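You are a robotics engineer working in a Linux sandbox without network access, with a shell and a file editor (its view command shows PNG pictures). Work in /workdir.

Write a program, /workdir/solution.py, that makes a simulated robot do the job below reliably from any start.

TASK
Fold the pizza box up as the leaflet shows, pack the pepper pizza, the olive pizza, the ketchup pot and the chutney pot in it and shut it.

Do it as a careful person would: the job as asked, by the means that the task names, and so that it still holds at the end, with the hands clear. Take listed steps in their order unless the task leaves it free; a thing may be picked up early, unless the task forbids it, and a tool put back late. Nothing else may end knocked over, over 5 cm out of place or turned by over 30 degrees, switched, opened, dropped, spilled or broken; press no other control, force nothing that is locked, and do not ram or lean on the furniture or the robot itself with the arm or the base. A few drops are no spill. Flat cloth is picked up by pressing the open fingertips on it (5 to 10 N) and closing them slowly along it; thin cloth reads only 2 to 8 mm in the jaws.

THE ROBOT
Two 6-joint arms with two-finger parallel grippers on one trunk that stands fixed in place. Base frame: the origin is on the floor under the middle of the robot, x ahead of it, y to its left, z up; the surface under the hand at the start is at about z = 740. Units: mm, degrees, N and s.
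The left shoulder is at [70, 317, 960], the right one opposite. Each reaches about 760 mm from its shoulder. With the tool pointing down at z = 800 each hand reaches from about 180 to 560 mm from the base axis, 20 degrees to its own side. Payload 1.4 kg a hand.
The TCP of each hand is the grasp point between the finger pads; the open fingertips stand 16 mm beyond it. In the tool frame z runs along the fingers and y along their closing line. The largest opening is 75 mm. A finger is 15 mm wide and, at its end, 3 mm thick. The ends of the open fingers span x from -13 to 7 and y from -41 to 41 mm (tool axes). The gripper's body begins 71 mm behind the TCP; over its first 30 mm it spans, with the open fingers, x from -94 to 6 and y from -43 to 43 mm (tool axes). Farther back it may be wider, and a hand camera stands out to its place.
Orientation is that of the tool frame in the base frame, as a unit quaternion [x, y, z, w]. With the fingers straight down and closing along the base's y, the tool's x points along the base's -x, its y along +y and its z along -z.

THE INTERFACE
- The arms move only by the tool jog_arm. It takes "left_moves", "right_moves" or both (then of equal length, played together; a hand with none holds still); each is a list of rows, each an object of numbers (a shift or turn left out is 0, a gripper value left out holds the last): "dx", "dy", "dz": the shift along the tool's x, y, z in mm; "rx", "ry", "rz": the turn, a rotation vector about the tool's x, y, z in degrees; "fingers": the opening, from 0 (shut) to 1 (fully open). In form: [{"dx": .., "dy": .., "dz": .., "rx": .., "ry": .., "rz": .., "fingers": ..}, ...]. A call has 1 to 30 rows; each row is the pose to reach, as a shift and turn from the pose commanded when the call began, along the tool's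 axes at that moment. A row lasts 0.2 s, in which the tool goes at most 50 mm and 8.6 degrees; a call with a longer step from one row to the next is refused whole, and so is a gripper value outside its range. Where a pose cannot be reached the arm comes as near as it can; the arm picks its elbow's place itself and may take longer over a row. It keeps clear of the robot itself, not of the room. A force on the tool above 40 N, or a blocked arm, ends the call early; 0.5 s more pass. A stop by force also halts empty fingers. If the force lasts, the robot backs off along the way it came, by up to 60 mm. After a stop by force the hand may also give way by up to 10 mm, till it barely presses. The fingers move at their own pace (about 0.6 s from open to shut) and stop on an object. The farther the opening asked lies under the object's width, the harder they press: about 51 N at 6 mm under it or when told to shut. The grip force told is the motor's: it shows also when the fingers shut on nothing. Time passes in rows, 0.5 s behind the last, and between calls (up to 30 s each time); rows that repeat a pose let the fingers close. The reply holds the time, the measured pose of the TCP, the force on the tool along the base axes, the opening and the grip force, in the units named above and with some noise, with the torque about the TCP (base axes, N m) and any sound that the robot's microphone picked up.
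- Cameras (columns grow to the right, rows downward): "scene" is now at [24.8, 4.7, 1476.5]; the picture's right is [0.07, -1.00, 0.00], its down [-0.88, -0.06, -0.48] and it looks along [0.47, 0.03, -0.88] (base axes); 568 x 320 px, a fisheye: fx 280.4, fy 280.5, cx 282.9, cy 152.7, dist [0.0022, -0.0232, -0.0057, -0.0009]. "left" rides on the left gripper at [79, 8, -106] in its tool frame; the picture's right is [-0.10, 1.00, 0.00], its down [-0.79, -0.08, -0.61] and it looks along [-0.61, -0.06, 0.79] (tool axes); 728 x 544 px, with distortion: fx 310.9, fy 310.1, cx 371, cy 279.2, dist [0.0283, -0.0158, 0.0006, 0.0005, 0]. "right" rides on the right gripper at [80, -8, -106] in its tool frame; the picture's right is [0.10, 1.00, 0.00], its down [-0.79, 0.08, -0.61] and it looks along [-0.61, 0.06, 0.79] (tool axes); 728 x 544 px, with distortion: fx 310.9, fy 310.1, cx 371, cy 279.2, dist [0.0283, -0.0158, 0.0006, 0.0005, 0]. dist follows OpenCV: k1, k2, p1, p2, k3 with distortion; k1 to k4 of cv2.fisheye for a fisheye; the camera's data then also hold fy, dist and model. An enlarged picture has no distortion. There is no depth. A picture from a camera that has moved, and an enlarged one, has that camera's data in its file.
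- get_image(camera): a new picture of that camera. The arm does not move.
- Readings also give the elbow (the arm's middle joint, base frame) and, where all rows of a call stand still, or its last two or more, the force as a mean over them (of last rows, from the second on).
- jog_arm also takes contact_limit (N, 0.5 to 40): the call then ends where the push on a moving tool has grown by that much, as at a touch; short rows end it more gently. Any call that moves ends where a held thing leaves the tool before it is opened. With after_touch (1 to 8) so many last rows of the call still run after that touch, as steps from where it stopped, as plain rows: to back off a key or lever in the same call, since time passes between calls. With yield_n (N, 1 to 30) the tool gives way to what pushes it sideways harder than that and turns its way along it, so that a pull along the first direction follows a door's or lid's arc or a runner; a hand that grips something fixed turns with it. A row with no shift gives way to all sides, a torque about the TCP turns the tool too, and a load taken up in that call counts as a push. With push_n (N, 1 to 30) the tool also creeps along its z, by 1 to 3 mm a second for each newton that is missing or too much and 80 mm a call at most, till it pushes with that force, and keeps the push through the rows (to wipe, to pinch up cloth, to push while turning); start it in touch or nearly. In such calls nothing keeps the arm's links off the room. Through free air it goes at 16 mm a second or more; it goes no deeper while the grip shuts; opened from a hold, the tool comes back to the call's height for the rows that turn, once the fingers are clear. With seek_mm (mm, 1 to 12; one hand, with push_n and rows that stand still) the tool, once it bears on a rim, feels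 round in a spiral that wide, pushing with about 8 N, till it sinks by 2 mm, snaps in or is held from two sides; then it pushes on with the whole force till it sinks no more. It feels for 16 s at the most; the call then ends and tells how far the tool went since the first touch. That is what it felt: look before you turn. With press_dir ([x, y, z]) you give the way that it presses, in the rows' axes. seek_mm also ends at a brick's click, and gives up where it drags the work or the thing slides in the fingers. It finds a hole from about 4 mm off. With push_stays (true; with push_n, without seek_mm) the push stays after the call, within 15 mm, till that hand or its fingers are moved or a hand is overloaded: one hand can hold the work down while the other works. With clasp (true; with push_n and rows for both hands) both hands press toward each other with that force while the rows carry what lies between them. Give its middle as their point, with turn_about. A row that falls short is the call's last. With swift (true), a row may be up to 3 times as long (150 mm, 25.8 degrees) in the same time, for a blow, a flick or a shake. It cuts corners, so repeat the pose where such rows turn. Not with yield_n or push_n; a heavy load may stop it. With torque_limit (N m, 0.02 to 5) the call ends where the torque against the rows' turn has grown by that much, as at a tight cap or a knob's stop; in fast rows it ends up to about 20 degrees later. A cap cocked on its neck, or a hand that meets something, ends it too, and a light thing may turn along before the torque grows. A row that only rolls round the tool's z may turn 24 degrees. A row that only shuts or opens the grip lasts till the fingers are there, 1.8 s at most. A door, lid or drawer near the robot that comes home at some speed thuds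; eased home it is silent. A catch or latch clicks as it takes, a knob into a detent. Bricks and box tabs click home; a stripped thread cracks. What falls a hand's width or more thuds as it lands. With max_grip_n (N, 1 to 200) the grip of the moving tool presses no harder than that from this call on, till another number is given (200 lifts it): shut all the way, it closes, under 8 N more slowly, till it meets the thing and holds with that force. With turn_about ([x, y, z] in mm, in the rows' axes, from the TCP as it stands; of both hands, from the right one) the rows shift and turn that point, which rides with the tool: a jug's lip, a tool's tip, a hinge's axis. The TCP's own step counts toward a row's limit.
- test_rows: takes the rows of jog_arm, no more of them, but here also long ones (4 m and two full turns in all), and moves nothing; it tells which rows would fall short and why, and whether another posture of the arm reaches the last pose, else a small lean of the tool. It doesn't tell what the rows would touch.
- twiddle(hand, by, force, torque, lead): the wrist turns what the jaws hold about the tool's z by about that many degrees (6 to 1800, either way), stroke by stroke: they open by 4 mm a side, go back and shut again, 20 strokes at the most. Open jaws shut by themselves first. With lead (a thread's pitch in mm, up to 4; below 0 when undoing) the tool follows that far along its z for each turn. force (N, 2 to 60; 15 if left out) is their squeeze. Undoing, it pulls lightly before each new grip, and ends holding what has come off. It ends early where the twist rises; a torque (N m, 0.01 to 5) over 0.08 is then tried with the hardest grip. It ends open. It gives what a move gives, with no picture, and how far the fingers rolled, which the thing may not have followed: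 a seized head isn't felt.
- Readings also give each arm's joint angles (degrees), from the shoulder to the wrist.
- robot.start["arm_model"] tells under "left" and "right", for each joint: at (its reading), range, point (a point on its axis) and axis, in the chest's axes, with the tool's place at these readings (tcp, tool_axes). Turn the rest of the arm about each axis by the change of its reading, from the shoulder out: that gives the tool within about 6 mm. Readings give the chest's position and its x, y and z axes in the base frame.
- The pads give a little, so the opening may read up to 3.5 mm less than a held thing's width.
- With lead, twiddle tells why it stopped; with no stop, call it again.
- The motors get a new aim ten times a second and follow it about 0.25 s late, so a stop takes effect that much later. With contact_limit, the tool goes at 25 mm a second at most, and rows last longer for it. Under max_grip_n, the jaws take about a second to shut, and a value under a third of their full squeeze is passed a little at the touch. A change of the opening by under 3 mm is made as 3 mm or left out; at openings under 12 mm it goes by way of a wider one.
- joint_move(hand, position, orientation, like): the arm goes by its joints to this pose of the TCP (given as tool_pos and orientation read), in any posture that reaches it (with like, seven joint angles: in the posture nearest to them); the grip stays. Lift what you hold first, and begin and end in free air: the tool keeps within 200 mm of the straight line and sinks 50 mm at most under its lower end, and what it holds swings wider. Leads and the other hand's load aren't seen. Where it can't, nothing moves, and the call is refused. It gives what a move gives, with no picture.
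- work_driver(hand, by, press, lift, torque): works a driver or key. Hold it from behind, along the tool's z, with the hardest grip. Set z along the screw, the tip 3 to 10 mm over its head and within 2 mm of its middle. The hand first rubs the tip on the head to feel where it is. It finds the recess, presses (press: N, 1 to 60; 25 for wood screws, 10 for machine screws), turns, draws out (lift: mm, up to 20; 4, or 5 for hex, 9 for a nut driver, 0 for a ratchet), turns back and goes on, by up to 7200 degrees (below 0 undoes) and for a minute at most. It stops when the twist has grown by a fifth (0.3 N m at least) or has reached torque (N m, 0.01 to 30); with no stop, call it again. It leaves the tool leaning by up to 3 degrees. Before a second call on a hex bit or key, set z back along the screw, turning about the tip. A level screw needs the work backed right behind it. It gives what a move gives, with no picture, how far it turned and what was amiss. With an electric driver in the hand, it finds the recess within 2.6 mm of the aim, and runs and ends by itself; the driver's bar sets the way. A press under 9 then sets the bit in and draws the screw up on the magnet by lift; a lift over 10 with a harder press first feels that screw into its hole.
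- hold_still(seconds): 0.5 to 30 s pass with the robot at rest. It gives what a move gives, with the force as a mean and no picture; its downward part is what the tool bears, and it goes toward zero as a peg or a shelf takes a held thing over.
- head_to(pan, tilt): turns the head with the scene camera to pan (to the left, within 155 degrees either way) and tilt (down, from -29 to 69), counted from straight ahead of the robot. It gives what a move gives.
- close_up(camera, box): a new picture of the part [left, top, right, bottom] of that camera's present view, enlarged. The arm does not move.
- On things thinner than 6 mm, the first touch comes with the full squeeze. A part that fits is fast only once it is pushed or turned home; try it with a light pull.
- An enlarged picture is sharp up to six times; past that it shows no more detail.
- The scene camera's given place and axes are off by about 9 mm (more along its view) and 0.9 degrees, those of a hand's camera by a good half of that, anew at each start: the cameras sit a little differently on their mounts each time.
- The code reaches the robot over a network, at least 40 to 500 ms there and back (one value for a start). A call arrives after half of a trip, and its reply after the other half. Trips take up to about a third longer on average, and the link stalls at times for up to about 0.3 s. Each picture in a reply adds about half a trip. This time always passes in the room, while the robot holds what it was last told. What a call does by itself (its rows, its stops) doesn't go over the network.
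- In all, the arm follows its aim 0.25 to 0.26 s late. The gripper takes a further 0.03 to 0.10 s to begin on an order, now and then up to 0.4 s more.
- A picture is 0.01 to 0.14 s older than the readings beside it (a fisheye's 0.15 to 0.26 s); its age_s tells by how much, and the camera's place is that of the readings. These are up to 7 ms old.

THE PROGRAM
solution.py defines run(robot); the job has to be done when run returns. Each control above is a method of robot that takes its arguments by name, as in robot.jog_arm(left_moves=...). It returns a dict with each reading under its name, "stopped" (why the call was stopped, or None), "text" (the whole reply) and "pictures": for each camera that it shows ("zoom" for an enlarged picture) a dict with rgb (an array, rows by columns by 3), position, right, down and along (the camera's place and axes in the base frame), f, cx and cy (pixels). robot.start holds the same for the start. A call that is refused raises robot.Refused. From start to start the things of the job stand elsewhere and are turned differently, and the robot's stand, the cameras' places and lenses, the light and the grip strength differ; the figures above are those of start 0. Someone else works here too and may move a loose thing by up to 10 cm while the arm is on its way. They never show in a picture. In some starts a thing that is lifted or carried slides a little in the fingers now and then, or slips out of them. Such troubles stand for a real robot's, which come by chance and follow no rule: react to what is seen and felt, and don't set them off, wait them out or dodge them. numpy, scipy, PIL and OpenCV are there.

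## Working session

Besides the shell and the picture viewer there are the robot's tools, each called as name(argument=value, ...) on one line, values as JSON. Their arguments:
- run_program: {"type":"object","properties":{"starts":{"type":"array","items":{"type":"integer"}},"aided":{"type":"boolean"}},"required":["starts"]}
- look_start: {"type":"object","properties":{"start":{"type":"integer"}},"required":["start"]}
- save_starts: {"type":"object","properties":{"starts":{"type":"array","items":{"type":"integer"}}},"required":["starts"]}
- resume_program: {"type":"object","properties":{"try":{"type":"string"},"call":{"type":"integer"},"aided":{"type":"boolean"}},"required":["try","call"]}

Start 0 reads:
time_s: 0.0
left_tool_pos: [157.0, 546.0, 1011.6]
left_orientation: [-0.004, 1.0, 0.003, 0.0]
left_contact_force: [-0.5, -0.8, -0.3]
left_wrist_torque: [-0.01, 0.01, 0.01]
left_grip_width: 75.1
left_gripper_force: 0.0
left_joint angles: [-60.1, 2.6, 0.0, 94.8, 82.3, 90.2, -59.6]
left_elbow: [76.0, 328.0, 1223.9]
right_tool_pos: [272.5, 10.3, 953.4]
right_orientation: [-0.006, 1.0, 0.004, -0.001]
right_contact_force: [-1.2, -1.1, -0.5]
right_wrist_torque: [0.04, 0.02, 0.01]
right_grip_width: 75.1
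right_gripper_force: 0.0
right_joint angles: [50.3, 29.4, 0.0, 73.6, 76.8, 89.6, 49.6]
right_elbow: [154.8, -185.0, 1190.1]
chest position: [0.0, 0.1, 960.1]
chest axes: [[1.0, 0.0, 0.0], [0.0, 1.0, 0.0], [0.0, 0.0, 1.0]]
head pan, tilt: [3.7, 61.6]
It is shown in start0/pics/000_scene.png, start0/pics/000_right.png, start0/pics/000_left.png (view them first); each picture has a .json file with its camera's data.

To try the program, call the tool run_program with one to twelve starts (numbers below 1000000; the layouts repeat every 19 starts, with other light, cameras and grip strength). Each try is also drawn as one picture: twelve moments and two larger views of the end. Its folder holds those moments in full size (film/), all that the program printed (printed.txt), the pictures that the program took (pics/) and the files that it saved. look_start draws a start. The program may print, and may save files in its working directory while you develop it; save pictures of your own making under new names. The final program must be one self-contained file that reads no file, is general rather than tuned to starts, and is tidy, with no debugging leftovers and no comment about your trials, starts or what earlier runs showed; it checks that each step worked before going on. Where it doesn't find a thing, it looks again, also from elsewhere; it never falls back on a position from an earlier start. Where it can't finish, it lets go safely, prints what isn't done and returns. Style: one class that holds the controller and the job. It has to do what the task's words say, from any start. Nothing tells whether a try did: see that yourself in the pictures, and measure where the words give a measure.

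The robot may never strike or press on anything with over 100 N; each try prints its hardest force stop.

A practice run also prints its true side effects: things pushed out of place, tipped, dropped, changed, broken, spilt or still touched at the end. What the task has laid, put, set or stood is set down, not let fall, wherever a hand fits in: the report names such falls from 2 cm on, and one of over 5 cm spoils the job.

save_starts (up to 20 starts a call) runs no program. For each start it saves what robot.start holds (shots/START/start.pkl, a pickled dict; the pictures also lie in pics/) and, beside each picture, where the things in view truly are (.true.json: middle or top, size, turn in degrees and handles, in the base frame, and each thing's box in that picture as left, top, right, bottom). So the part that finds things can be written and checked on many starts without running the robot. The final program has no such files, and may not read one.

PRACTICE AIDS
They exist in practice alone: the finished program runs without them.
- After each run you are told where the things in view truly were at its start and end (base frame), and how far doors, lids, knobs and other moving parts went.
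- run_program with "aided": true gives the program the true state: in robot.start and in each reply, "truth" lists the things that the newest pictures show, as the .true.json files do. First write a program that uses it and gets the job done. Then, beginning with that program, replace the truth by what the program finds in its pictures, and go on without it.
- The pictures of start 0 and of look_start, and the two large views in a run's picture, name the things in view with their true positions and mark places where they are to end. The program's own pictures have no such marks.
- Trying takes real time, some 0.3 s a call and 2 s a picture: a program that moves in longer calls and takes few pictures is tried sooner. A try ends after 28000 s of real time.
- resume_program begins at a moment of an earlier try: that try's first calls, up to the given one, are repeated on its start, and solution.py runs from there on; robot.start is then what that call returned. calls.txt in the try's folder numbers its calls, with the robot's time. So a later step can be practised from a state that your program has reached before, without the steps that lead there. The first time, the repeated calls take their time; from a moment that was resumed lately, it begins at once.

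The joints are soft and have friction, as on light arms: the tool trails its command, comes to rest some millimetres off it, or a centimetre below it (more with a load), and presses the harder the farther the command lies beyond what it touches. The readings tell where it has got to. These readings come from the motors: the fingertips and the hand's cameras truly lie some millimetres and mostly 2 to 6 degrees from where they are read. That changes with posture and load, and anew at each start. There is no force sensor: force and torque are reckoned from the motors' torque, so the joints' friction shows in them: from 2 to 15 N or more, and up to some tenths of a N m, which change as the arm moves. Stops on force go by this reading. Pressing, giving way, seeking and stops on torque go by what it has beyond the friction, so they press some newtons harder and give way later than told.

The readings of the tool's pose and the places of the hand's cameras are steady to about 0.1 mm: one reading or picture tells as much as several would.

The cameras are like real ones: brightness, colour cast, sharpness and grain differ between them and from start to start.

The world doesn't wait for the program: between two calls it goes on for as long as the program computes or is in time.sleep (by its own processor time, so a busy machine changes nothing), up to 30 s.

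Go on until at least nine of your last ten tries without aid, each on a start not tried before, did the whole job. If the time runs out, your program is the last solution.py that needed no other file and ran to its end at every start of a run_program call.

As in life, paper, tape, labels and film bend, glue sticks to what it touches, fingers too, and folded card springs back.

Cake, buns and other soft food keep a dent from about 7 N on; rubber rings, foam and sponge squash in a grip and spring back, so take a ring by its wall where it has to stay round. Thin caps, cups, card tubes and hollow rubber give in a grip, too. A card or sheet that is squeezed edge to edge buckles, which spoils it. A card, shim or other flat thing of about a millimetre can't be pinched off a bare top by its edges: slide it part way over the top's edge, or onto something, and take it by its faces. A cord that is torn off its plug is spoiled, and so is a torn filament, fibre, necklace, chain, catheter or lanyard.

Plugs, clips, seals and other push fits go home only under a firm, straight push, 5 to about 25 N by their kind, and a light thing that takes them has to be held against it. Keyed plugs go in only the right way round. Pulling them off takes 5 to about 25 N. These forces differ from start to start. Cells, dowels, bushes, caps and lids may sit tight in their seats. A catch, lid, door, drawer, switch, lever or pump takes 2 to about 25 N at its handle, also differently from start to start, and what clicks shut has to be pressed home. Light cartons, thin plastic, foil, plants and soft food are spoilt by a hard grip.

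```bash
cd /workdir; ls -laR . | head -60; nproc; free -g; python3 -c "import cv2, numpy, scipy; print(cv2.__version__, numpy.__version__, scipy.__version__)"
```

```text
.:
total 16
drwxr-xr-x  4 agent agent 4096 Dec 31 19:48 .
drwxr-xr-x 22 root  root  4096 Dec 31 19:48 ..
drwxr-xr-x  2 agent agent 4096 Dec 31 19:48 pics
drwxr-xr-x  3 agent agent 4096 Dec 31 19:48 start0

./pics:
total 8
drwxr-xr-x 2 agent agent 4096 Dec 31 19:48 .
drwxr-xr-x 4 agent agent 4096 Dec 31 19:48 ..

./start0:
total 12
drwxr-xr-x 3 agent agent 4096 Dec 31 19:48 .
drwxr-xr-x 4 agent agent 4096 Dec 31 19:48 ..
drwxr-xr-x 2 agent agent 4096 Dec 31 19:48 pics

./start0/pics:
total 1284
drwxr-xr-x 2 agent agent   4096 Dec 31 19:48 .
drwxr-xr-x 3 agent agent   4096 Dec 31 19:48 ..
-rw-r--r-- 1 agent agent    273 Jan  1  1970 000_left.json
-rw-r--r-- 1 agent agent 500215 Jan  1  1970 000_left.png
-rw-r--r-- 1 agent agent    271 Jan  1  1970 000_right.json
-rw-r--r-- 1 agent agent 507176 Jan  1  1970 000_right.png
-rw-r--r-- 1 agent agent    269 Jan  1  1970 000_scene.json
-rw-r--r-- 1 agent agent 281885 Jan  1  1970 000_scene.png
2
               total        used        free      shared  buff/cache   available
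Mem:               3           0           3           0           0           3
Swap:              0           0           0
4.12.0 2.3.5 1.16.1
```

View /workdir/start0/pics/000_scene.png

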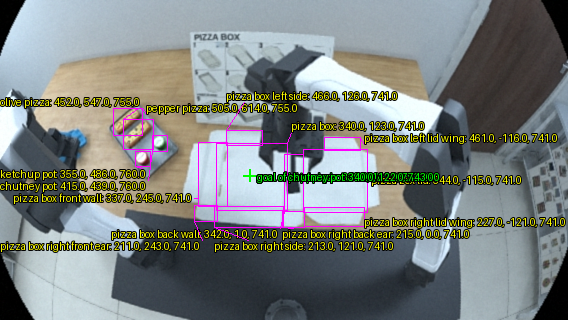

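View /workdir/start0/pics/000_right.png

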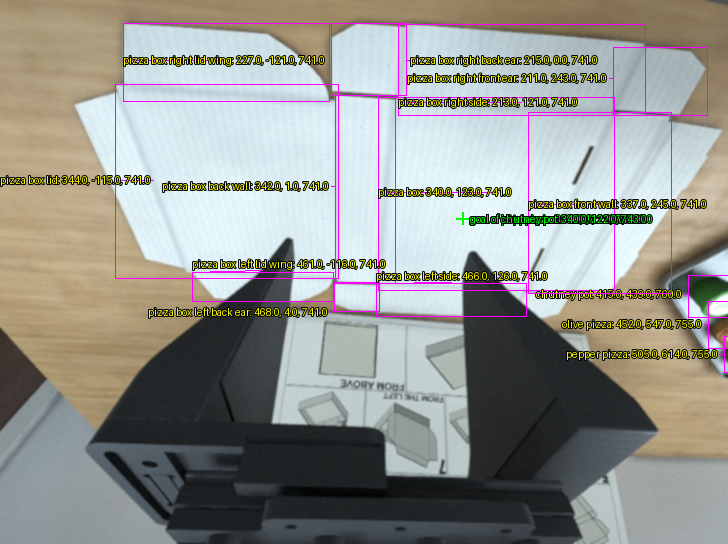

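View /workdir/start0/pics/000_left.png

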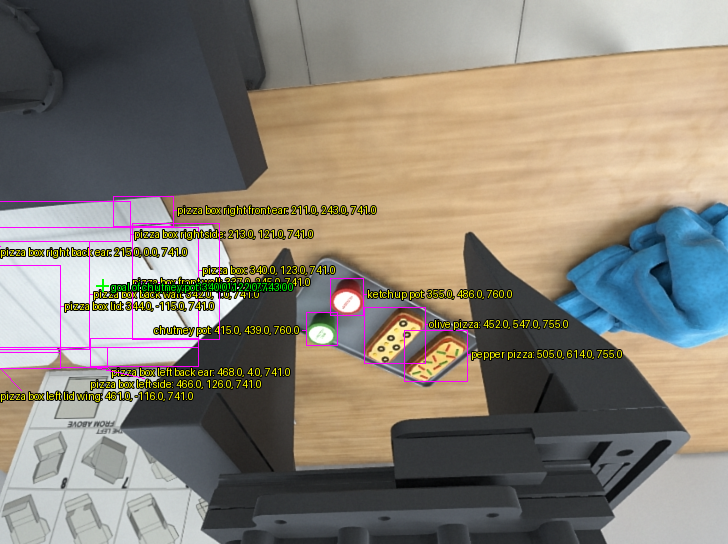

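save_starts(starts=[0,1,2,3,4,5,6,7,8,9,10,11,12,13,14,15,16,17,18])

```text
shots/0: start.pkl, pics/000_scene.true.json, pics/000_right.true.json, pics/000_left.true.json
shots/1: start.pkl, pics/000_scene.true.json, pics/000_right.true.json, pics/000_left.true.json
shots/2: start.pkl, pics/000_scene.true.json, pics/000_right.true.json, pics/000_left.true.json
shots/3: start.pkl, pics/000_scene.true.json, pics/000_right.true.json, pics/000_left.true.json
shots/4: start.pkl, pics/000_scene.true.json, pics/000_right.true.json, pics/000_left.true.json
shots/5: start.pkl, pics/000_scene.true.json, pics/000_right.true.json, pics/000_left.true.json
shots/6: start.pkl, pics/000_scene.true.json, pics/000_right.true.json, pics/000_left.true.json
shots/7: start.pkl, pics/000_scene.true.json, pics/000_right.true.json, pics/000_left.true.json
shots/8: start.pkl, pics/000_scene.true.json, pics/000_right.true.json, pics/000_left.true.json
shots/9: start.pkl, pics/000_scene.true.json, pics/000_right.true.json, pics/000_left.true.json
shots/10: start.pkl, pics/000_scene.true.json, pics/000_right.true.json, pics/000_left.true.json
shots/11: start.pkl, pics/000_scene.true.json, pics/000_right.true.json, pics/000_left.true.json
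shots/12: start.pkl, pics/000_scene.true.json, pics/000_right.true.json, pics/000_left.true.json
shots/13: start.pkl, pics/000_scene.true.json, pics/000_right.true.json, pics/000_left.true.json
shots/14: start.pkl, pics/000_scene.true.json, pics/000_right.true.json, pics/000_left.true.json
shots/15: start.pkl, pics/000_scene.true.json, pics/000_right.true.json, pics/000_left.true.json
shots/16: start.pkl, pics/000_scene.true.json, pics/000_right.true.json, pics/000_left.true.json
shots/17: start.pkl, pics/000_scene.true.json, pics/000_right.true.json, pics/000_left.true.json
shots/18: start.pkl, pics/000_scene.true.json, pics/000_right.true.json, pics/000_left.true.json
```

```bash
cd /workdir; cat start0/pics/*.json; ls -R shots | head -30
```

```text
{"position": [77.3, 552.3, 1117.9], "right": [0.0879, 0.9961, 0.0068], "down": [0.7876, -0.0737, 0.6118], "along": [0.6099, -0.0484, -0.791], "f": 310.9, "cx": 371.0, "cy": 279.2, "fy": 310.1, "dist": [0.0283, -0.0158, 0.0006, 0.0005, 0], "model": "radial", "age_s": 0.015}{"position": [192.7, 1.6, 1058.5], "right": [-0.1099, 0.9939, 0.0091], "down": [0.7863, 0.0813, 0.6125], "along": [0.608, 0.0745, -0.7905], "f": 310.9, "cx": 371.0, "cy": 279.2, "fy": 310.1, "dist": [0.0283, -0.0158, 0.0006, 0.0005, 0], "model": "radial", "age_s": 0.034}{"position": [24.8, 4.7, 1476.5], "right": [0.0653, -0.9979, 0.0], "down": [-0.8775, -0.0575, -0.476], "along": [0.475, 0.0311, -0.8794], "f": 280.4, "cx": 282.9, "cy": 152.7, "fy": 280.5, "dist": [0.0022, -0.0232, -0.0057, -0.0009], "model": "fisheye", "age_s": 0.213}shots:
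0
1
10
11
12
13
14
15
16
17
18
2
3
4
5
6
7
8
9

shots/0:
pics
start.pkl

shots/0/pics:
000_left.json
000_left.png
000_left.true.json
000_right.json
```

```bash
cd /workdir; python3 -c "
import json,pickle
t=json.load(open('shots/0/pics/000_scene.true.json'))
print(type(t))
for x in (t if isinstance(t,list) else t.items()): print(x)
d=pickle.load(open('shots/0/start.pkl','rb'))
for k,v in d.items():
    if k!='pictures': print(k, v)
for k,v in d['pictures'].items(): print(k,{a:(b if a!='rgb' else b.shape) for a,b in v.items()})
"
```

```text
<class 'dict'>
('time_s', 0.0)
('things', [{'name': 'pizza box', 'centre': [340.0, 123.0, 741.0], 'size': [203.0, 193.0, 3.0], 'yaw': -179.0, 'tilt': 0, 'foot_top_z': [740.0, 743.0], 'box': [216, 143, 287, 210]}, {'name': 'pepper pizza', 'centre': [505.0, 614.0, 755.0], 'size': [114.0, 52.0, 22.0], 'yaw': -40.0, 'tilt': 0, 'foot_top_z': [744.0, 765.0], 'box': [113, 108, 142, 135]}, {'name': 'pizza box inside', 'top': [340.0, 122.0, 743.0], 'size': [176.0, 156.0], 'yaw': -179.0}, {'name': 'olive pizza', 'centre': [452.0, 547.0, 755.0], 'size': [114.0, 52.0, 22.0], 'yaw': -36.0, 'tilt': 0, 'foot_top_z': [744.0, 765.0], 'box': [123, 119, 153, 149]}, {'name': 'ketchup pot', 'centre': [355.0, 486.0, 760.0], 'size': [46.0, 46.0, 32.0], 'yaw': -38.0, 'tilt': 0, 'foot_top_z': [744.0, 776.0], 'box': [135, 151, 150, 166]}, {'name': 'chutney pot', 'centre': [415.0, 439.0, 760.0], 'size': [46.0, 46.0, 32.0], 'yaw': -38.0, 'tilt': 0, 'foot_top_z': [744.0, 776.0], 'box': [152, 135, 167, 151]}, {'name': 'pizza box right back ear', 'centre': [215.0, 0.0, 741.0], 'handles': [[220.0, -22.0, 741.0]], 'moves': 'turns', 'axis': [-1.0, -0.02, 0.0], 'pivot': [214.0, 28.0, 741.0], 'now': 0.0, 'shut_open': [90.0, 0.0], 'box': [282, 211, 304, 227]}, {'name':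 'pizza box back wall', 'centre': [342.0, 1.0, 741.0], 'moves': 'turns', 'axis': [-1.0, -0.02, 0.0], 'pivot': [341.0, 27.0, 741.0], 'now': -0.0, 'shut_open': [90.0, 0.0], 'box': [284, 154, 303, 211]}, {'name': 'pizza box right side', 'centre': [213.0, 121.0, 741.0], 'moves': 'turns', 'axis': [-0.02, 1.0, 0.0], 'pivot': [238.0, 121.0, 741.0], 'now': 0.0, 'shut_open': [90.0, 0.0], 'box': [214, 206, 283, 227]}, {'name': 'pizza box right lid wing', 'centre': [227.0, -121.0, 741.0], 'handles': [[213.0, -132.0, 741.0]], 'moves': 'turns', 'axis': [-0.02, 1.0, 0.0], 'pivot': [247.0, -117.0, 741.0], 'now': 0.0, 'shut_open': [90.0, 0.0], 'box': [304, 207, 364, 226]}, {'name': 'pizza box lid', 'centre': [344.0, -115.0, 741.0], 'moves': 'turns', 'axis': [-1.0, -0.02, 0.0], 'pivot': [342.0, -23.0, 741.0], 'now': 0.0, 'shut_open': [90.0, 0.0], 'box': [303, 149, 367, 212]}, {'name': 'pizza box left back ear', 'centre': [468.0, 4.0, 741.0], 'handles': [[459.0, -17.0, 741.0]], 'moves': 'turns', 'axis': [-1.0, -0.02, 0.0], 'pivot': [468.0, 32.0, 741.0], 'now': 0.0, 'shut_open': [90.0, 0.0]}, {'name': 'pizza box left side', 'centre': [466.0, 126.0, 741.0], 'moves': 'turns', 'axis': [0.02, -1.0, 0.0], 'pivot': [441.0, 125.0, 741.0], 'now': 0.0, 'shut_open': [90.0, 0.0], 'box': [226, 130, 262, 145]}, {'name': 'pizza box left lid wing', 'centre': [461.0, -116.0, 741.0], 'handles': [[475.0, -127.0, 741.0]], 'moves': 'turns', 'axis': [0.02, -1.0, 0.0], 'pivot': [441.0, -113.0, 741.0], 'now': 0.0, 'shut_open': [90.0, 0.0], 'box': [324, 137, 360, 150]}, {'name': 'pizza box right front ear', 'centre': [211.0, 243.0, 741.0], 'handles': [[215.0, 266.0, 741.0]], 'moves': 'turns', 'axis': [1.0, 0.02, 0.0], 'pivot': [211.0, 214.0, 741.0], 'now': -0.0, 'shut_open': [90.0, 0.0], 'box': [194, 205, 217, 221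]}, {'name': 'pizza box front wall', 'centre': [337.0, 245.0, 741.0], 'moves': 'turns', 'axis': [1.0, 0.02, 0.0], 'pivot': [338.0, 220.0, 741.0], 'now': -0.0, 'shut_open': [90.0, 0.0], 'box': [198, 142, 227, 206]}])
stopped None
text time_s: 0.0
left_tool_pos: [157.0, 546.0, 1011.6]
left_orientation: [-0.004, 1.0, 0.003, 0.0]
left_contact_force: [-0.5, -0.8, -0.3]
left_wrist_torque: [-0.01, 0.01, 0.01]
left_grip_width: 75.1
left_gripper_force: 0.0
left_joint angles: [-60.1, 2.6, 0.0, 94.8, 82.3, 90.2, -59.6]
left_elbow: [76.0, 328.0, 1223.9]
right_tool_pos: [272.5, 10.3, 953.4]
right_orientation: [-0.006, 1.0, 0.004, -0.001]
right_contact_force: [-1.2, -1.1, -0.5]
right_wrist_torque: [0.04, 0.02, 0.01]
right_grip_width: 75.1
right_gripper_force: 0.0
right_joint angles: [50.3, 29.4, 0.0, 73.6, 76.8, 89.6, 49.6]
right_elbow: [154.8, -185.0, 1190.1]
chest position: [0.0, 0.1, 960.1]
chest axes: [[1.0, 0.0, 0.0], [0.0, 1.0, 0.0], [0.0, 0.0, 1.0]]
head pan, tilt: [3.7, 61.6]
time_s 0.0
left_tool_pos [157.0, 546.0, 1011.6]
left_orientation [-0.004, 1.0, 0.003, 0.0]
left_contact_force [-0.5, -0.8, -0.3]
left_wrist_torque [-0.01, 0.01, 0.01]
left_grip_width 75.1
left_gripper_force 0.0
left_joint angles [-60.1, 2.6, 0.0, 94.8, 82.3, 90.2, -59.6]
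left_elbow [76.0, 328.0, 1223.9]
right_tool_pos [272.5, 10.3, 953.4]
right_orientation [-0.006, 1.0, 0.004, -0.001]
right_contact_force [-1.2, -1.1, -0.5]
right_wrist_torque [0.04, 0.02, 0.01]
right_grip_width 75.1
right_gripper_force 0.0
right_joint angles [50.3, 29.4, 0.0, 73.6, 76.8, 89.6, 49.6]
right_elbow [154.8, -185.0, 1190.1]
chest position [0.0, 0.1, 960.1]
chest axes [[1.0, 0.0, 0.0], [0.0, 1.0, 0.0], [0.0, 0.0, 1.0]]
head pan, tilt [3.7, 61.6]
arm_model {'left': {'at': [-60.08, 2.59, 0.0, 94.79, 82.34, 90.21, -59.56], 'range': [[-148.0, 173.0], [-88.0, 118.0], [0.0, 0.0], [2.0, 175.0], [-88.0, 88.0], [2.0, 178.0], [-118.0, 118.0]], 'point': [[60.0, 300.0, -40.9], [70.0, 317.3, 0.0], [70.0, 317.3, 0.0], [75.9, 327.6, 263.7], [201.0, 544.9, 291.8], [220.8, 579.5, 218.0], [201.1, 545.5, 182.5]], 'axis': [[0.0, 0.0, -1.0], [-0.8667, 0.4988, 0.0], [0.0, 0.0, 0.0], [-0.8667, 0.4988, 0.0], [-0.8667, 0.4988, 0.0], [0.4987, 0.8667, 0.0049], [0.0007, -0.0061, 1.0]], 'slides': [False, False, False, False, False, False, False], 'tcp': [157.0, 545.9, 51.5], 'tool_axes': [[-1.0, -0.0091, 0.0006], [-0.0091, 0.9999, 0.0061], [-0.0007, 0.0061, -1.0]]}, 'right': {'at': [50.3, 29.36, 0.0, 73.57, 76.75, 89.64, 49.63], 'range': [[-148.0, 173.0], [-88.0, 118.0], [0.0, 0.0], [2.0, 175.0], [-88.0, 88.0], [2.0, 178.0], [-118.0, 118.0]], 'point': [[60.0, -300.0, -40.9], [72.8, -284.6, 0.0], [72.8, -284.6, 0.0], [155.4, -185.0, 230.1], [316.5, 9.1, 233.8], [342.0, 39.7, 160.0], [316.8, 9.7, 124.5]], 'axis': [[0.0, 0.0, 1.0], [-0.7694, 0.6387, 0.0], [0.0, 0.0, 0.0], [-0.7694, 0.6387, 0.0], [-0.7694, 0.6387, 0.0], [-0.6387, -0.7694, -0.0056], [-0.0013, 0.0083, -1.0]], 'slides': [False, False, False, False, False, False, False], 'tcp': [272.6, 10.2, -6.5], 'tool_axes': [[-0.9999, -0.0118,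 0.0012], [-0.0118, 0.9999, 0.0083], [-0.0013, 0.0083, -1.0]]}}
scene {'position': array([  24.8,    4.7, 1476.5]), 'right': array([ 0.0653, -0.9979,  0.    ]), 'down': array([-0.8775, -0.0575, -0.476 ]), 'along': array([ 0.475 ,  0.0311, -0.8794]), 'f': 280.4, 'cx': 282.9, 'cy': 152.7, 'fy': 280.5, 'dist': array([ 0.0022, -0.0232, -0.0057, -0.0009]), 'model': 'fisheye', 'age_s': 0.213, 'rgb': (320, 568, 3)}
right {'position': array([ 192.7,    1.6, 1058.5]), 'right': array([-0.1099,  0.9939,  0.0091]), 'down': array([0.7863, 0.0813, 0.6125]), 'along': array([ 0.608 ,  0.0745, -0.7905]), 'f': 310.9, 'cx': 371.0, 'cy': 279.2, 'fy': 310.1, 'dist': array([ 0.0283, -0.0158,  0.0006,  0.0005,  0.    ]), 'model': 'radial', 'age_s': 0.034, 'rgb': (544, 728, 3)}
left {'position': array([  77.3,  552.3, 1117.9]), 'right': array([0.0879, 0.9961, 0.0068]), 'down': array([ 0.7876, -0.0737,  0.6118]), 'along': array([ 0.6099, -0.0484, -0.791 ]), 'f': 310.9, 'cx': 371.0, 'cy': 279.2, 'fy': 310.1, 'dist': array([ 0.0283, -0.0158,  0.0006,  0.0005,  0.    ]), 'model': 'radial', 'age_s': 0.015, 'rgb': (544, 728, 3)}
```

```bash
cd /workdir; mkdir -p tmp; python3 -c "
import cv2,numpy as np
ims=[cv2.imread(f'shots/{i}/pics/000_scene.png') for i in range(19)]
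print([i.shape for i in ims])
ims=[cv2.resize(i,(568,320)) for i in ims]
for k,i in enumerate(ims): cv2.putText(i,str(k),(10,30),0,1,(0,255,255),2)
ims.append(np.zeros_like(ims[0]));ims.append(np.zeros_like(ims[0]))
a=np.vstack([np.hstack(ims[r*3:r*3+3]) for r in range(4)])
cv2.imwrite('tmp/a.png',a)
a=np.vstack([np.hstack(ims[r*3:r*3+3]) for r in range(4,7)])
cv2.imwrite('tmp/b.png',a)
"
```

```text
[(320, 568, 3), (320, 568, 3), (320, 568, 3), (320, 568, 3), (320, 568, 3), (320, 568, 3), (320, 568, 3), (320, 568, 3), (320, 568, 3), (320, 568, 3), (320, 568, 3), (320, 568, 3), (320, 568, 3), (320, 568, 3), (320, 568, 3), (320, 568, 3), (320, 568, 3), (320, 568, 3), (320, 568, 3)]
```

View /workdir/tmp/a.png

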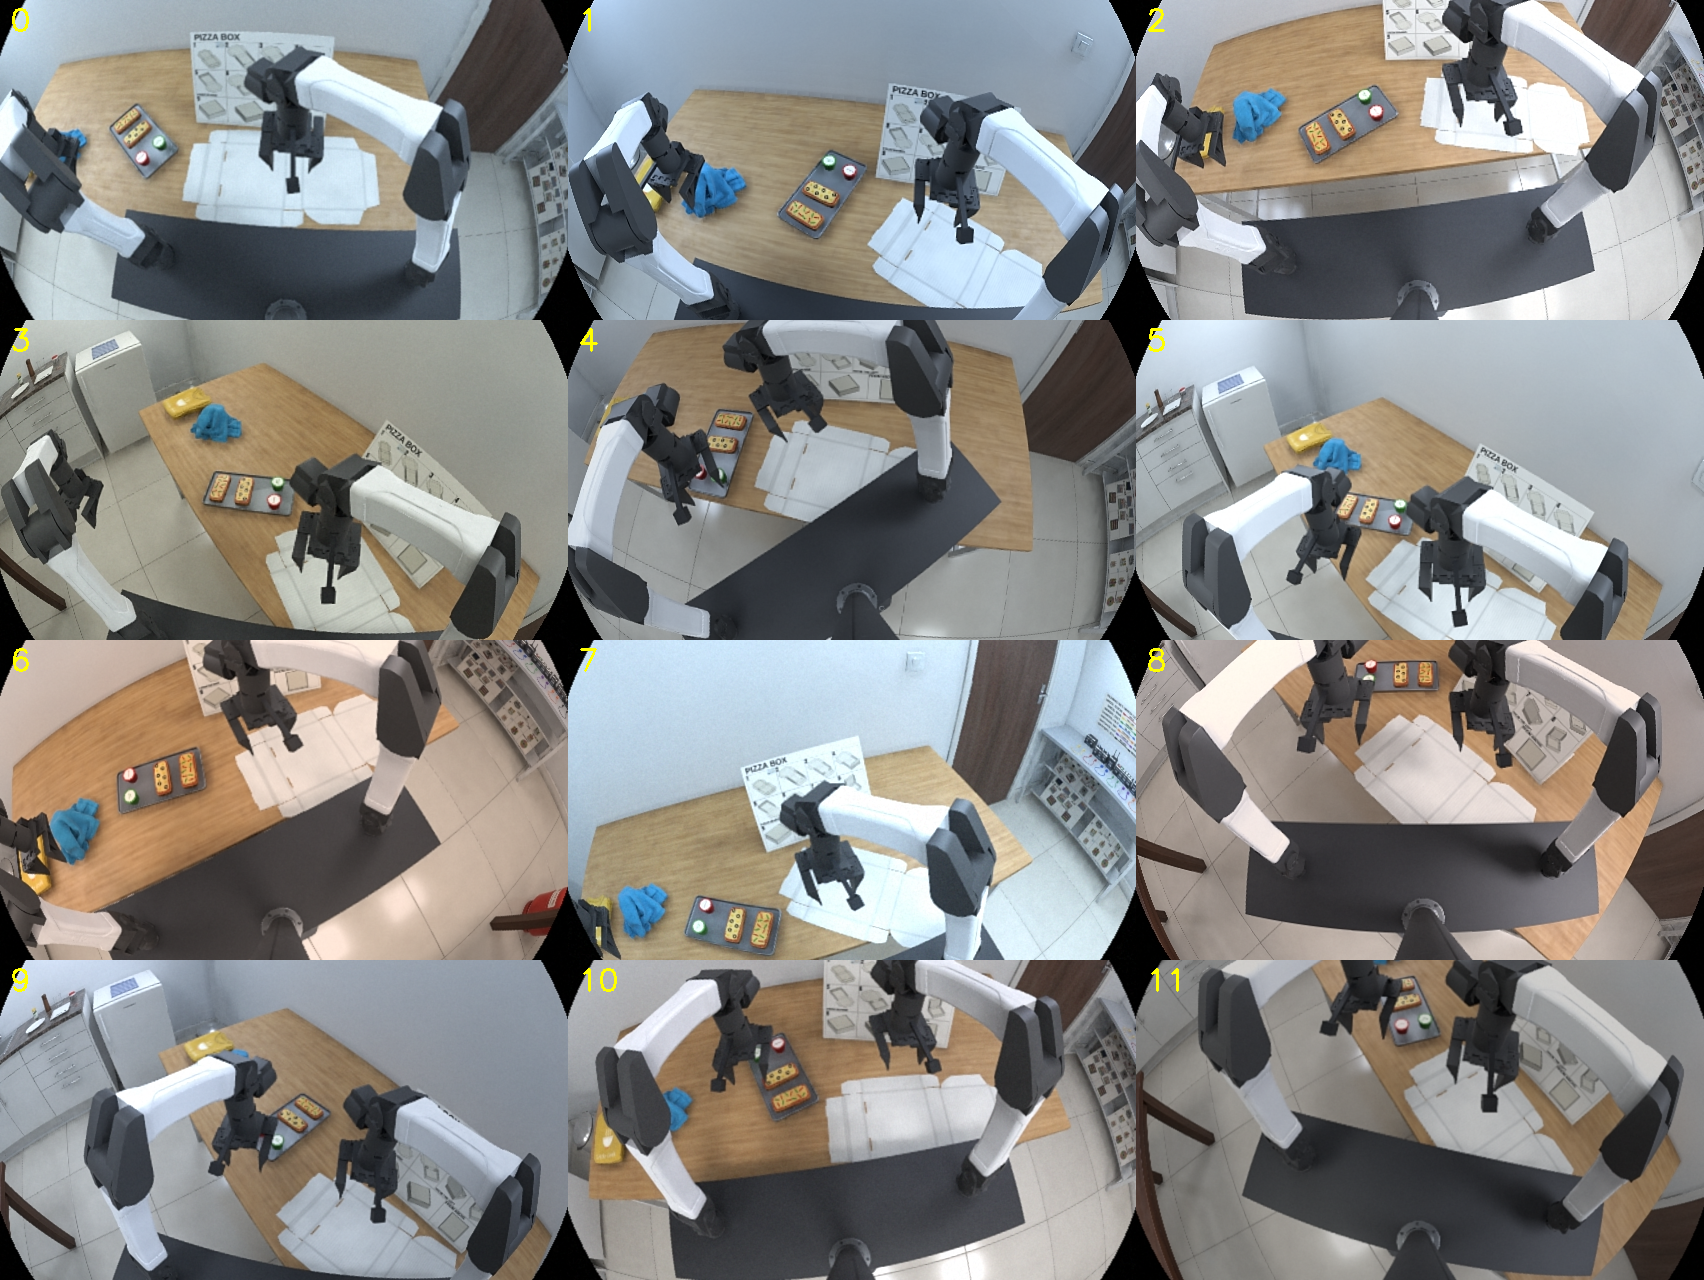

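View /workdir/tmp/b.png

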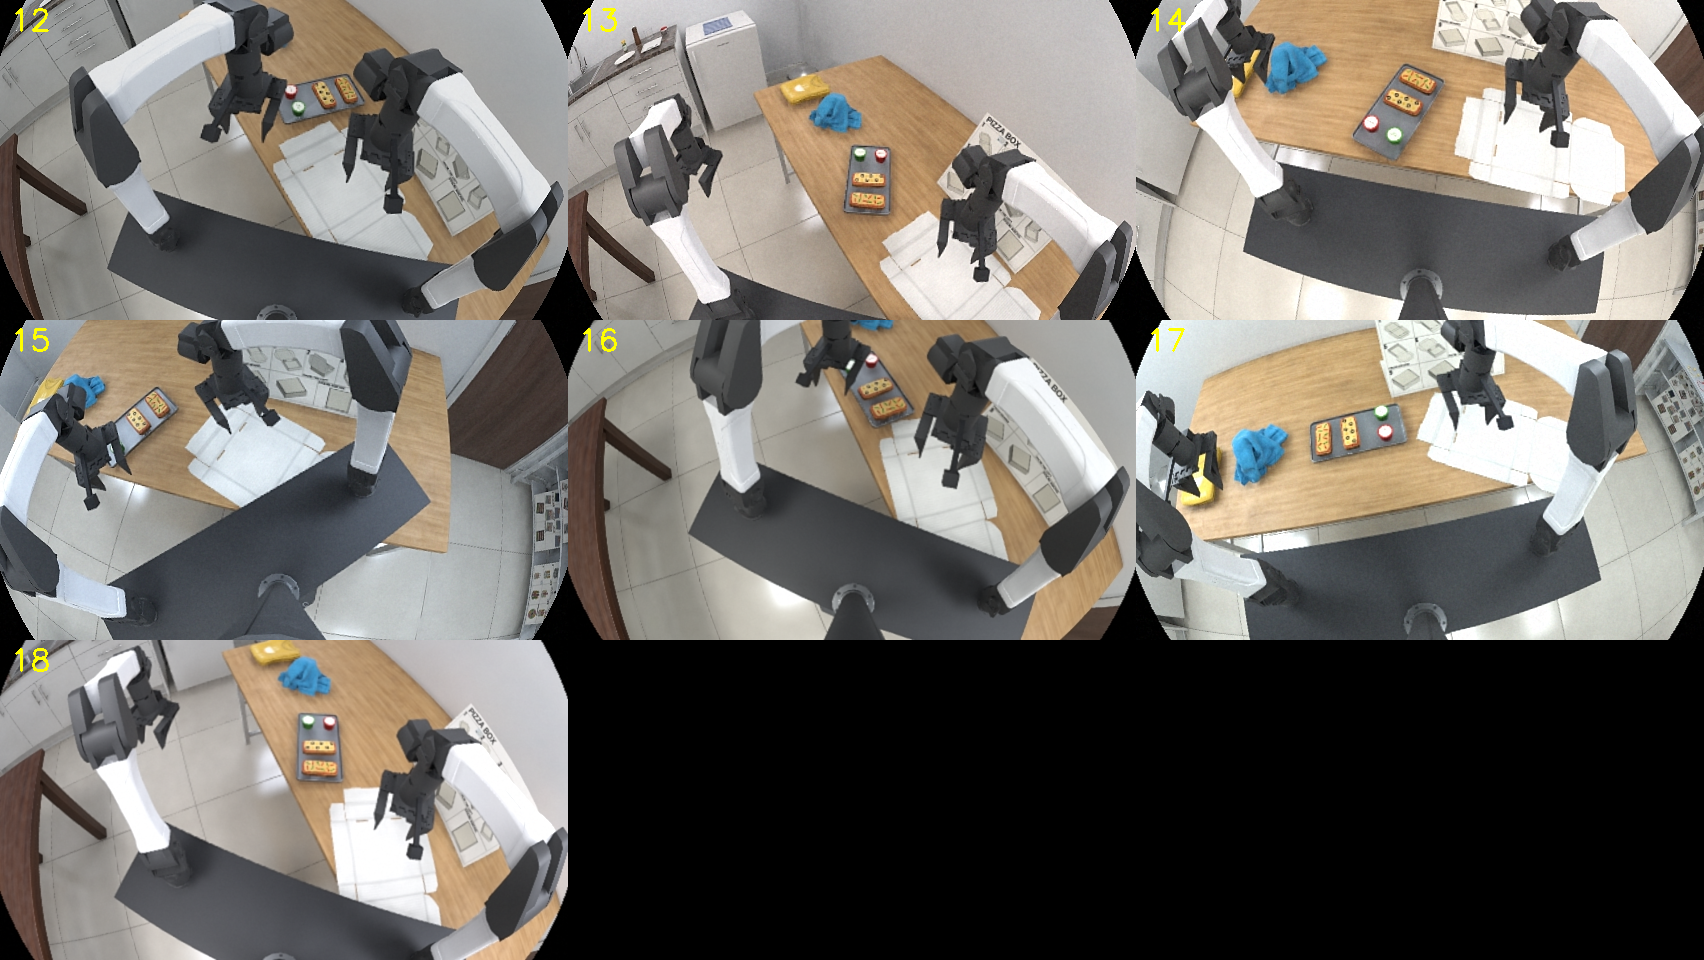

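```bash
cd /workdir; cat > tmp/tab.py <<'E'
import json,pickle,numpy as np
for s in range(19):
    T={}
    for c in ['scene','left','right']:
        for x in json.load(open(f'shots/{s}/pics/000_{c}.true.json'))['things']: T[x['name']]=x
    d=pickle.load(open(f'shots/{s}/start.pkl','rb'))
    b=T['pizza box']
    print(s,'box',b['centre'],b['size'],b['yaw'],'|',*[(n[:3],[int(v) for v in T[n]['centre']],int(T[n]['yaw'])) for n in ['pepper pizza','olive pizza','ketchup pot','chutney pot'] if n in T])
    print('     ',d['left_tool_pos'],d['right_tool_pos'],d['chest position'],d['head pan, tilt'], T['pepper pizza']['size'] if 'pepper pizza' in T else None,T.get('ketchup pot',{}).get('size'), set(T)-set(['pizza box','pepper pizza','olive pizza','ketchup pot','chutney pot'])-{n for n in T if n.startswith('pizza box')}, len(T))
E
python3 tmp/tab.py
```

```text
0 box [340.0, 123.0, 741.0] [203.0, 193.0, 3.0] -179.0 | ('pep', [505, 614, 755], -40) ('oli', [452, 547, 755], -36) ('ket', [355, 486, 760], -38) ('chu', [415, 439, 760], -38)
      [157.0, 546.0, 1011.6] [272.5, 10.3, 953.4] [0.0, 0.1, 960.1] [3.7, 61.6] [114.0, 52.0, 22.0] [46.0, 46.0, 32.0] set() 16
1 box [336.0, -200.0, 741.0] [203.0, 193.0, 3.0] 153.0 | ('pep', [398, 214, 755], 68) ('oli', [478, 184, 755], 72) ('ket', [566, 111, 760], 70) ('chu', [593, 182, 760], 70)
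      [254.9, 467.0, 971.8] [314.8, -111.8, 988.5] [-0.0, -0.1, 960.1] [9.8, 49.7] [114.0, 52.0, 22.0] [46.0, 46.0, 32.0] {'blue t-shirt'} 16
2 box [480.0, -288.0, 741.0] [203.0, 193.0, 3.0] 166.0 | ('pep', [434, 250, 755], 25) ('oli', [473, 173, 755], 29) ('ket', [487, 60, 760], 27) ('chu', [555, 94, 760], 27)
      [273.5, 445.2, 993.2] [287.1, -170.5, 1004.4] [-0.1, 0.1, 960.1] [-7.2, 64.7] [114.0, 52.0, 22.0] [46.0, 46.0, 32.0] {'blue t-shirt'} 16
3 box [327.0, -98.0, 741.0] [203.0, 193.0, 3.0] 120.0 | ('pep', [608, 298, 755], -3) ('oli', [608, 212, 755], 1) ('ket', [569, 105, 760], -1) ('chu', [645, 104, 760], -1)
      [286.5, 567.1, 953.8] [271.0, -43.1, 952.7] [0.1, -0.1, 960.1] [6.3, 48.1] [114.0, 52.0, 22.0] [46.0, 46.0, 32.0] set() 16
4 box [283.0, -137.0, 741.0] [203.0, 193.0, 3.0] 130.0 | ('pep', [623, 33, 755], -137) ('oli', [563, 94, 755], -133) ('ket', [514, 197, 760], -135) ('chu', [460, 144, 760], -135)
      [306.5, 133.1, 987.1] [316.4, -107.2, 980.2] [0.0, -0.1, 960.0] [-34.7, 68.8] [114.0, 52.0, 22.0] [46.0, 46.0, 32.0] {'serving tray'} 16
5 box [396.0, -22.0, 741.0] [203.0, 193.0, 3.0] 149.0 | ('pep', [697, 324, 755], -9) ('oli', [687, 239, 755], -5) ('ket', [636, 136, 760], -7) ('chu', [712, 127, 760], -7)
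      [319.0, 236.3, 952.3] [272.6, -34.2, 981.5] [-0.0, 0.0, 960.0] [4.0, 40.9] [114.0, 52.0, 22.0] [46.0, 46.0, 32.0] set() 16
6 box [341.0, -292.0, 741.0] [203.0, 193.0, 3.0] 178.0 | ('pep', [463, 51, 755], 167) ('oli', [480, 136, 755], 171) ('ket', [538, 235, 760], 169) ('chu', [463, 249, 760], 169)
      [271.1, 448.4, 975.1] [298.4, -150.1, 979.0] [0.0, 0.1, 959.9] [-26.5, 68.8] [114.0, 52.0, 22.0] [46.0, 46.0, 32.0] {'blue t-shirt'} 16
7 box [432.0, -180.0, 741.0] [203.0, 193.0, 3.0] 141.0 | ('pep', [371, 109, 755], 155) ('oli', [405, 188, 755], 159) ('ket', [482, 272, 760], 157) ('chu', [412, 302, 760], 157)
      [242.6, 483.5, 1007.3] [317.1, -104.3, 953.0] [0.1, 0.0, 959.9] [-20.1, 42.3] [114.0, 52.0, 22.0] [46.0, 46.0, 32.0] set() 16
8 box [340.0, -9.0, 741.0] [203.0, 193.0, 3.0] 137.0 | ('pep', [720, -13, 755], 178) ('oli', [719, 73, 755], -178) ('ket', [757, 181, 760], -180) ('chu', [681, 181, 760], -180)
      [292.7, 160.5, 1012.0] [310.3, -124.0, 953.2] [-0.3, 0.0, 959.9] [-0.2, 68.8] [114.0, 52.0, 22.0] [46.0, 46.0, 32.0] {'box leaflet'} 16
9 box [303.0, -124.0, 741.0] [203.0, 193.0, 3.0] 148.0 | ('pep', [748, 65, 755], -127) ('oli', [677, 113, 755], -123) ('ket', [610, 206, 760], -125) ('chu', [567, 144, 760], -125)
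      [354.7, 174.1, 952.6] [319.9, -95.7, 953.0] [-0.1, 0.1, 960.1] [11.0, 46.6] [114.0, 52.0, 22.0] [46.0, 46.0, 32.0] {'box leaflet'} 16
10 box [283.0, -199.0, 741.0] [203.0, 193.0, 3.0] 177.0 | ('pep', [404, 98, 755], 107) ('oli', [485, 126, 755], 111) ('ket', [599, 125, 760], 109) ('chu', [575, 197, 760], 109)
      [361.9, 162.3, 952.9] [345.4, -191.5, 952.8] [-0.2, -0.1, 960.0] [-9.5, 65.5] [114.0, 52.0, 22.0] [46.0, 46.0, 32.0] {'serving tray'} 16
11 box [323.0, -77.0, 741.0] [203.0, 193.0, 3.0] 136.0 | ('pep', [721, 257, 755], -62) ('oli', [647, 214, 755], -58) ('ket', [534, 192, 760], -60) ('chu', [573, 126, 760], -60)
      [337.5, 208.2, 987.7] [271.4, -43.7, 987.3] [0.0, 0.0, 960.1] [14.0, 68.8] [114.0, 52.0, 22.0] [46.0, 46.0, 32.0] set() 16
12 box [360.0, -79.0, 741.0] [203.0, 193.0, 3.0] 134.0 | ('pep', [713, -39, 755], -149) ('oli', [666, 33, 755], -145) ('ket', [638, 144, 760], -147) ('chu', [575, 102, 760], -147)
      [294.5, 157.8, 1023.4] [256.0, -94.4, 1020.4] [-0.0, 0.1, 960.1] [14.6, 61.3] [114.0, 52.0, 22.0] [46.0, 46.0, 32.0] set() 16
13 box [351.0, -171.0, 741.0] [203.0, 193.0, 3.0] 138.0 | ('pep', [541, 117, 755], 97) ('oli', [625, 131, 755], 101) ('ket', [738, 112, 760], 99) ('chu', [726, 187, 760], 99)
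      [312.6, 538.9, 951.9] [307.8, -129.5, 953.0] [-0.1, -0.0, 959.9] [14.3, 46.0] [114.0, 52.0, 22.0] [46.0, 46.0, 32.0] set() 16
14 box [387.0, -235.0, 741.0] [203.0, 193.0, 3.0] 176.0 | ('pep', [515, 113, 755], -111) ('oli', [434, 141, 755], -107) ('ket', [344, 212, 760], -109) ('chu', [320, 140, 760], -109)
      [335.3, 514.9, 952.7] [301.2, -144.8, 990.2] [-0.1, -0.0, 960.0] [10.1, 68.8] [114.0, 52.0, 22.0] [46.0, 46.0, 32.0] {'blue t-shirt'} 16
15 box [307.0, -143.0, 741.0] [203.0, 193.0, 3.0] 116.0 | ('pep', [650, 54, 755], -169) ('oli', [630, 137, 755], -165) ('ket', [642, 251, 760], -167) ('chu', [568, 234, 760], -167)
      [343.4, 199.2, 952.4] [306.6, -132.1, 953.1] [0.1, 0.0, 960.0] [-31.6, 68.8] [114.0, 52.0, 22.0] [46.0, 46.0, 32.0] set() 16
16 box [350.0, -106.0, 741.0] [203.0, 193.0, 3.0] 124.0 | ('pep', [505, 109, 755], 136) ('oli', [563, 173, 755], 140) ('ket', [664, 227, 760], 138) ('chu', [608, 278, 760], 138)
      [377.3, 232.4, 952.8] [270.1, -48.0, 993.4] [0.0, -0.1, 959.9] [22.8, 68.8] [114.0, 52.0, 22.0] [46.0, 46.0, 32.0] {'serving tray'} 16
17 box [436.0, -300.0, 741.0] [203.0, 193.0, 3.0] 150.0 | ('pep', [511, 205, 755], 0) ('oli', [514, 119, 755], 4) ('ket', [479, 10, 760], 2) ('chu', [555, 13, 760], 2)
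      [282.3, 426.3, 1011.6] [347.2, -188.6, 952.9] [-0.0, 0.0, 960.0] [-10.9, 65.8] [114.0, 52.0, 22.0] [46.0, 46.0, 32.0] {'blue t-shirt'} 16
18 box [361.0, -158.0, 741.0] [203.0, 193.0, 3.0] 115.0 | ('pep', [542, 107, 755], 107) ('oli', [623, 135, 755], 111) ('ket', [738, 135, 760], 109) ('chu', [713, 206, 760], 109)
      [320.4, 531.4, 952.6] [311.7, -120.5, 953.1] [0.0, 0.0, 960.0] [22.5, 59.8] [114.0, 52.0, 22.0] [46.0, 46.0, 32.0] set() 16
```

```bash
cd /workdir; cat > solution.py <<'E'
import numpy as np, cv2
def run(robot):
    def save(n,p):
        cv2.imwrite(n+'.png',p['rgb'][:,:,::-1])
    r=robot.jog_arm(right_moves=[{'dy':-40*i,'dx':5*i} for i in range(1,9)])
    print(r['text'])
    r=robot.head_to(pan=3,tilt=45)
    print(r['text'])
    r=robot.get_image(camera='scene')
    print(r['text'])
    r=robot.close_up(camera='scene',box=[180,90,350,210])
    print(r['text'])
    for box in ([185,100,275,160],[255,100,345,160],[185,150,275,210],[255,150,345,210]):
        r=robot.close_up(camera='scene',box=box)
    print({k:(v if k!='rgb' else v.shape) for k,v in r['pictures']['zoom'].items()})
    print(r.keys())
    for t in r.get('truth',[]): print(t)
E
```

```text
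(no output)
```

run_program(starts=[0], aided=true)

```text
start 0: the program ran to its end; ended at 5 s after 8 calls; force stops 0; side effects: none; picture: runs/002_start0/film.png
truly, at the start (base frame, mm): pizza box middle [340.0, 123.0, 741.0], turned -179.0 degrees; pepper pizza middle [505.0, 614.0, 755.0], turned -40.0 degrees; pizza box inside top [340.0, 122.0, 743.0], turned -179.0 degrees; olive pizza middle [452.0, 547.0, 755.0], turned -36.0 degrees; ketchup pot middle [355.0, 486.0, 760.0], turned -38.0 degrees; chutney pot middle [415.0, 439.0, 760.0], turned -38.0 degrees; pizza box right back ear middle [215.0, 0.0, 741.0], turned to 0.0 degrees (shut 90.0, open 0.0); pizza box back wall middle [342.0, 1.0, 741.0], turned to -0.0 degrees (shut 90.0, open 0.0); pizza box right side middle [213.0, 121.0, 741.0], turned to 0.0 degrees (shut 90.0, open 0.0); pizza box right lid wing middle [227.0, -121.0, 741.0], turned to 0.0 degrees (shut 90.0, open 0.0); pizza box lid middle [344.0, -115.0, 741.0], turned to 0.0 degrees (shut 90.0, open 0.0); pizza box left back ear middle [468.0, 4.0, 741.0], turned to 0.0 degrees (shut 90.0, open 0.0); pizza box left side middle [466.0, 126.0, 741.0], turned to 0.0 degrees (shut 90.0, open 0.0); pizza box left lid wing middle [461.0, -116.0, 741.0], turned to 0.0 degrees (shut 90.0, open 0.0); pizza box right front ear middle [211.0, 243.0, 741.0], turned to -0.0 degrees (shut 90.0, open 0.0); pizza box front wall middle [337.0, 245.0, 741.0], turned to -0.0 degrees (shut 90.0, open 0.0)
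truly, at the end (base frame, mm): pizza box middle [340.0, 123.0, 741.0], turned -179.0 degrees; pepper pizza middle [505.0, 614.0, 755.0], turned -40.0 degrees; pizza box inside top [340.0, 122.0, 743.0], turned -179.0 degrees; olive pizza middle [452.0, 547.0, 755.0], turned -36.0 degrees; ketchup pot middle [355.0, 486.0, 760.0], turned -38.0 degrees; chutney pot middle [415.0, 439.0, 760.0], turned -38.0 degrees; pizza box lid flap middle [346.0, -227.0, 741.0], turned to 0.0 degrees (shut 90.0, open 0.0); pizza box right lid wing middle [227.0, -121.0, 741.0], turned to 0.0 degrees (shut 90.0, open 0.0); pizza box lid middle [344.0, -115.0, 741.0], turned to 0.0 degrees (shut 90.0, open 0.0); pizza box left lid wing middle [461.0, -116.0, 741.0], turned to 0.0 degrees (shut 90.0, open 0.0); pizza box right back ear middle [215.0, 0.0, 741.0], turned to 0.0 degrees (shut 90.0, open 0.0); serving tray middle [441.0, 533.0, 747.0], turned -38.0 degrees; pizza box back wall middle [342.0, 1.0, 741.0], turned to -0.0 degrees (shut 90.0, open 0.0); pizza box inner wall middle [336.0, 301.0, 741.0], turned to 0.0 degrees (shut 90.0, open 0.0); pizza box right front ear middle [211.0, 243.0, 741.0], turned to -0.0 degrees (shut 90.0, open 0.0); pizza box wall top middle [337.0, 273.0, 741.0], turned to -0.0 degrees (shut 90.0, open 0.0)
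truly, parts that move: pizza box right back ear turns from 90 (shut) to 0 (open) degrees: 0 at the start, 0 to 0 on the way, 0 at the end; pizza box back wall turns from 90 (shut) to 0 (open) degrees: -0 at the start, -0 to -0 on the way, -0 at the end; pizza box right side turns from 90 (shut) to 0 (open) degrees: 0 at the start, 0 to 0 on the way, 0 at the end; pizza box right lid wing turns from 90 (shut) to 0 (open) degrees: 0 at the start, 0 to 0 on the way, 0 at the end; pizza box lid turns from 90 (shut) to 0 (open) degrees: 0 at the start, 0 to 0 on the way, 0 at the end; pizza box left back ear turns from 90 (shut) to 0 (open) degrees: 0 at the start, 0 to 0 on the way, 0 at the end; pizza box left side turns from 90 (shut) to 0 (open) degrees: 0 at the start, 0 to 0 on the way, 0 at the end; pizza box left lid wing turns from 90 (shut) to 0 (open) degrees: 0 at the start, 0 to 0 on the way, 0 at the end
 inside', 'top': [340.0, 122.0, 743.0], 'size': [176.0, 156.0], 'yaw': -179.0}
{'name': 'olive pizza', 'centre': [452.0, 547.0, 755.0], 'size': [114.0, 52.0, 22.0], 'yaw': -36.0, 'tilt': 0, 'foot_top_z': [744.0, 765.0]}
{'name': 'ketchup pot', 'centre': [355.0, 486.0, 760.0], 'size': [46.0, 46.0, 32.0], 'yaw': -38.0, 'tilt': 0, 'foot_top_z': [744.0, 776.0]}
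{'name': 'chutney pot', 'centre': [415.0, 439.0, 760.0], 'size': [46.0, 46.0, 32.0], 'yaw': -38.0, 'tilt': 0, 'foot_top_z': [744.0, 776.0]}
{'name': 'pizza box lid flap', 'centre': [346.0, -227.0, 741.0], 'handles': [[346.0, -240.0, 741.0]], 'moves': 'turns', 'axis': [-1.0, -0.02, 0.0], 'pivot': [346.0, -206.0, 741.0], 'now': 0.0, 'shut_open': [90.0, 0.0]}
{'name': 'pizza box right lid wing', 'centre': [227.0, -121.0, 741.0], 'handles': [[213.0, -132.0, 741.0]], 'moves': 'turns', 'axis': [-0.02, 1.0, 0.0], 'pivot': [247.0, -117.0, 741.0], 'now': 0.0, 'shut_open': [90.0, 0.0]}
{'name': 'pizza box lid', 'centre': [344.0, -115.0, 741.0], 'moves': 'turns', 'axis': [-1.0, -0.02, 0.0], 'pivot': [342.0, -23.0, 741.0], 'now': 0.0, 'shut_open': [90.0, 0.0]}
{'name': 'pizza box left lid wing', 'centre': [461.0, -116.0, 741.0], 'handles': [[475.0, -127.0, 741.0]], 'moves': 'turns', 'axis': [0.02, -1.0, 0.0], 'pivot': [441.0, -113.0, 741.0], 'now': 0.0, 'shut_open': [90.0, 0.0]}
{'name': 'pizza box right back ear', 'centre': [215.0, 0.0, 741.0], 'handles': [[220.0, -22.0, 741.0]], 'moves': 'turns', 'axis': [-1.0, -0.02, 0.0], 'pivot': [214.0, 28.0, 741.0], 'now': 0.0, 'shut_open': [90.0, 0.0]}
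{'name': 'serving tray', 'centre': [441.0, 533.0, 747.0], 'size': [150.0, 300.0, 14.0], 'yaw': -38.0, 'tilt': 0, 'foot_top_z': [740.0, 754.0]}
{'name': 'pizza box back wall', 'centre': [342.0, 1.0, 741.0], 'moves': 'turns', 'axis': [-1.0, -0.02, 0.0], 'pivot': [341.0, 27.0, 741.0], 'now': -0.0, 'shut_open': [90.0, 0.0]}
{'name': 'pizza box inner wall', 'centre': [336.0, 301.0, 741.0], 'handles': [[336.0, 318.0, 741.0]], 'moves': 'turns', 'axis': [1.0, 0.02, 0.0], 'pivot': [337.0, 277.0, 741.0], 'now': 0.0, 'shut_open': [90.0, 0.0]}
{'name': 'pizza box right front ear', 'centre': [211.0, 243.0, 741.0], 'handles': [[215.0, 266.0, 741.0]], 'moves': 'turns', 'axis': [1.0, 0.02, 0.0], 'pivot': [211.0, 214.0, 741.0], 'now': -0.0, 'shut_open': [90.0, 0.0]}
{'name': 'pizza box wall top', 'centre': [337.0, 273.0, 741.0], 'moves': 'turns', 'axis': [1.0, 0.02, 0.0], 'pivot': [337.0, 270.0, 741.0], 'now': -0.0, 'shut_open': [90.0, 0.0]}
```

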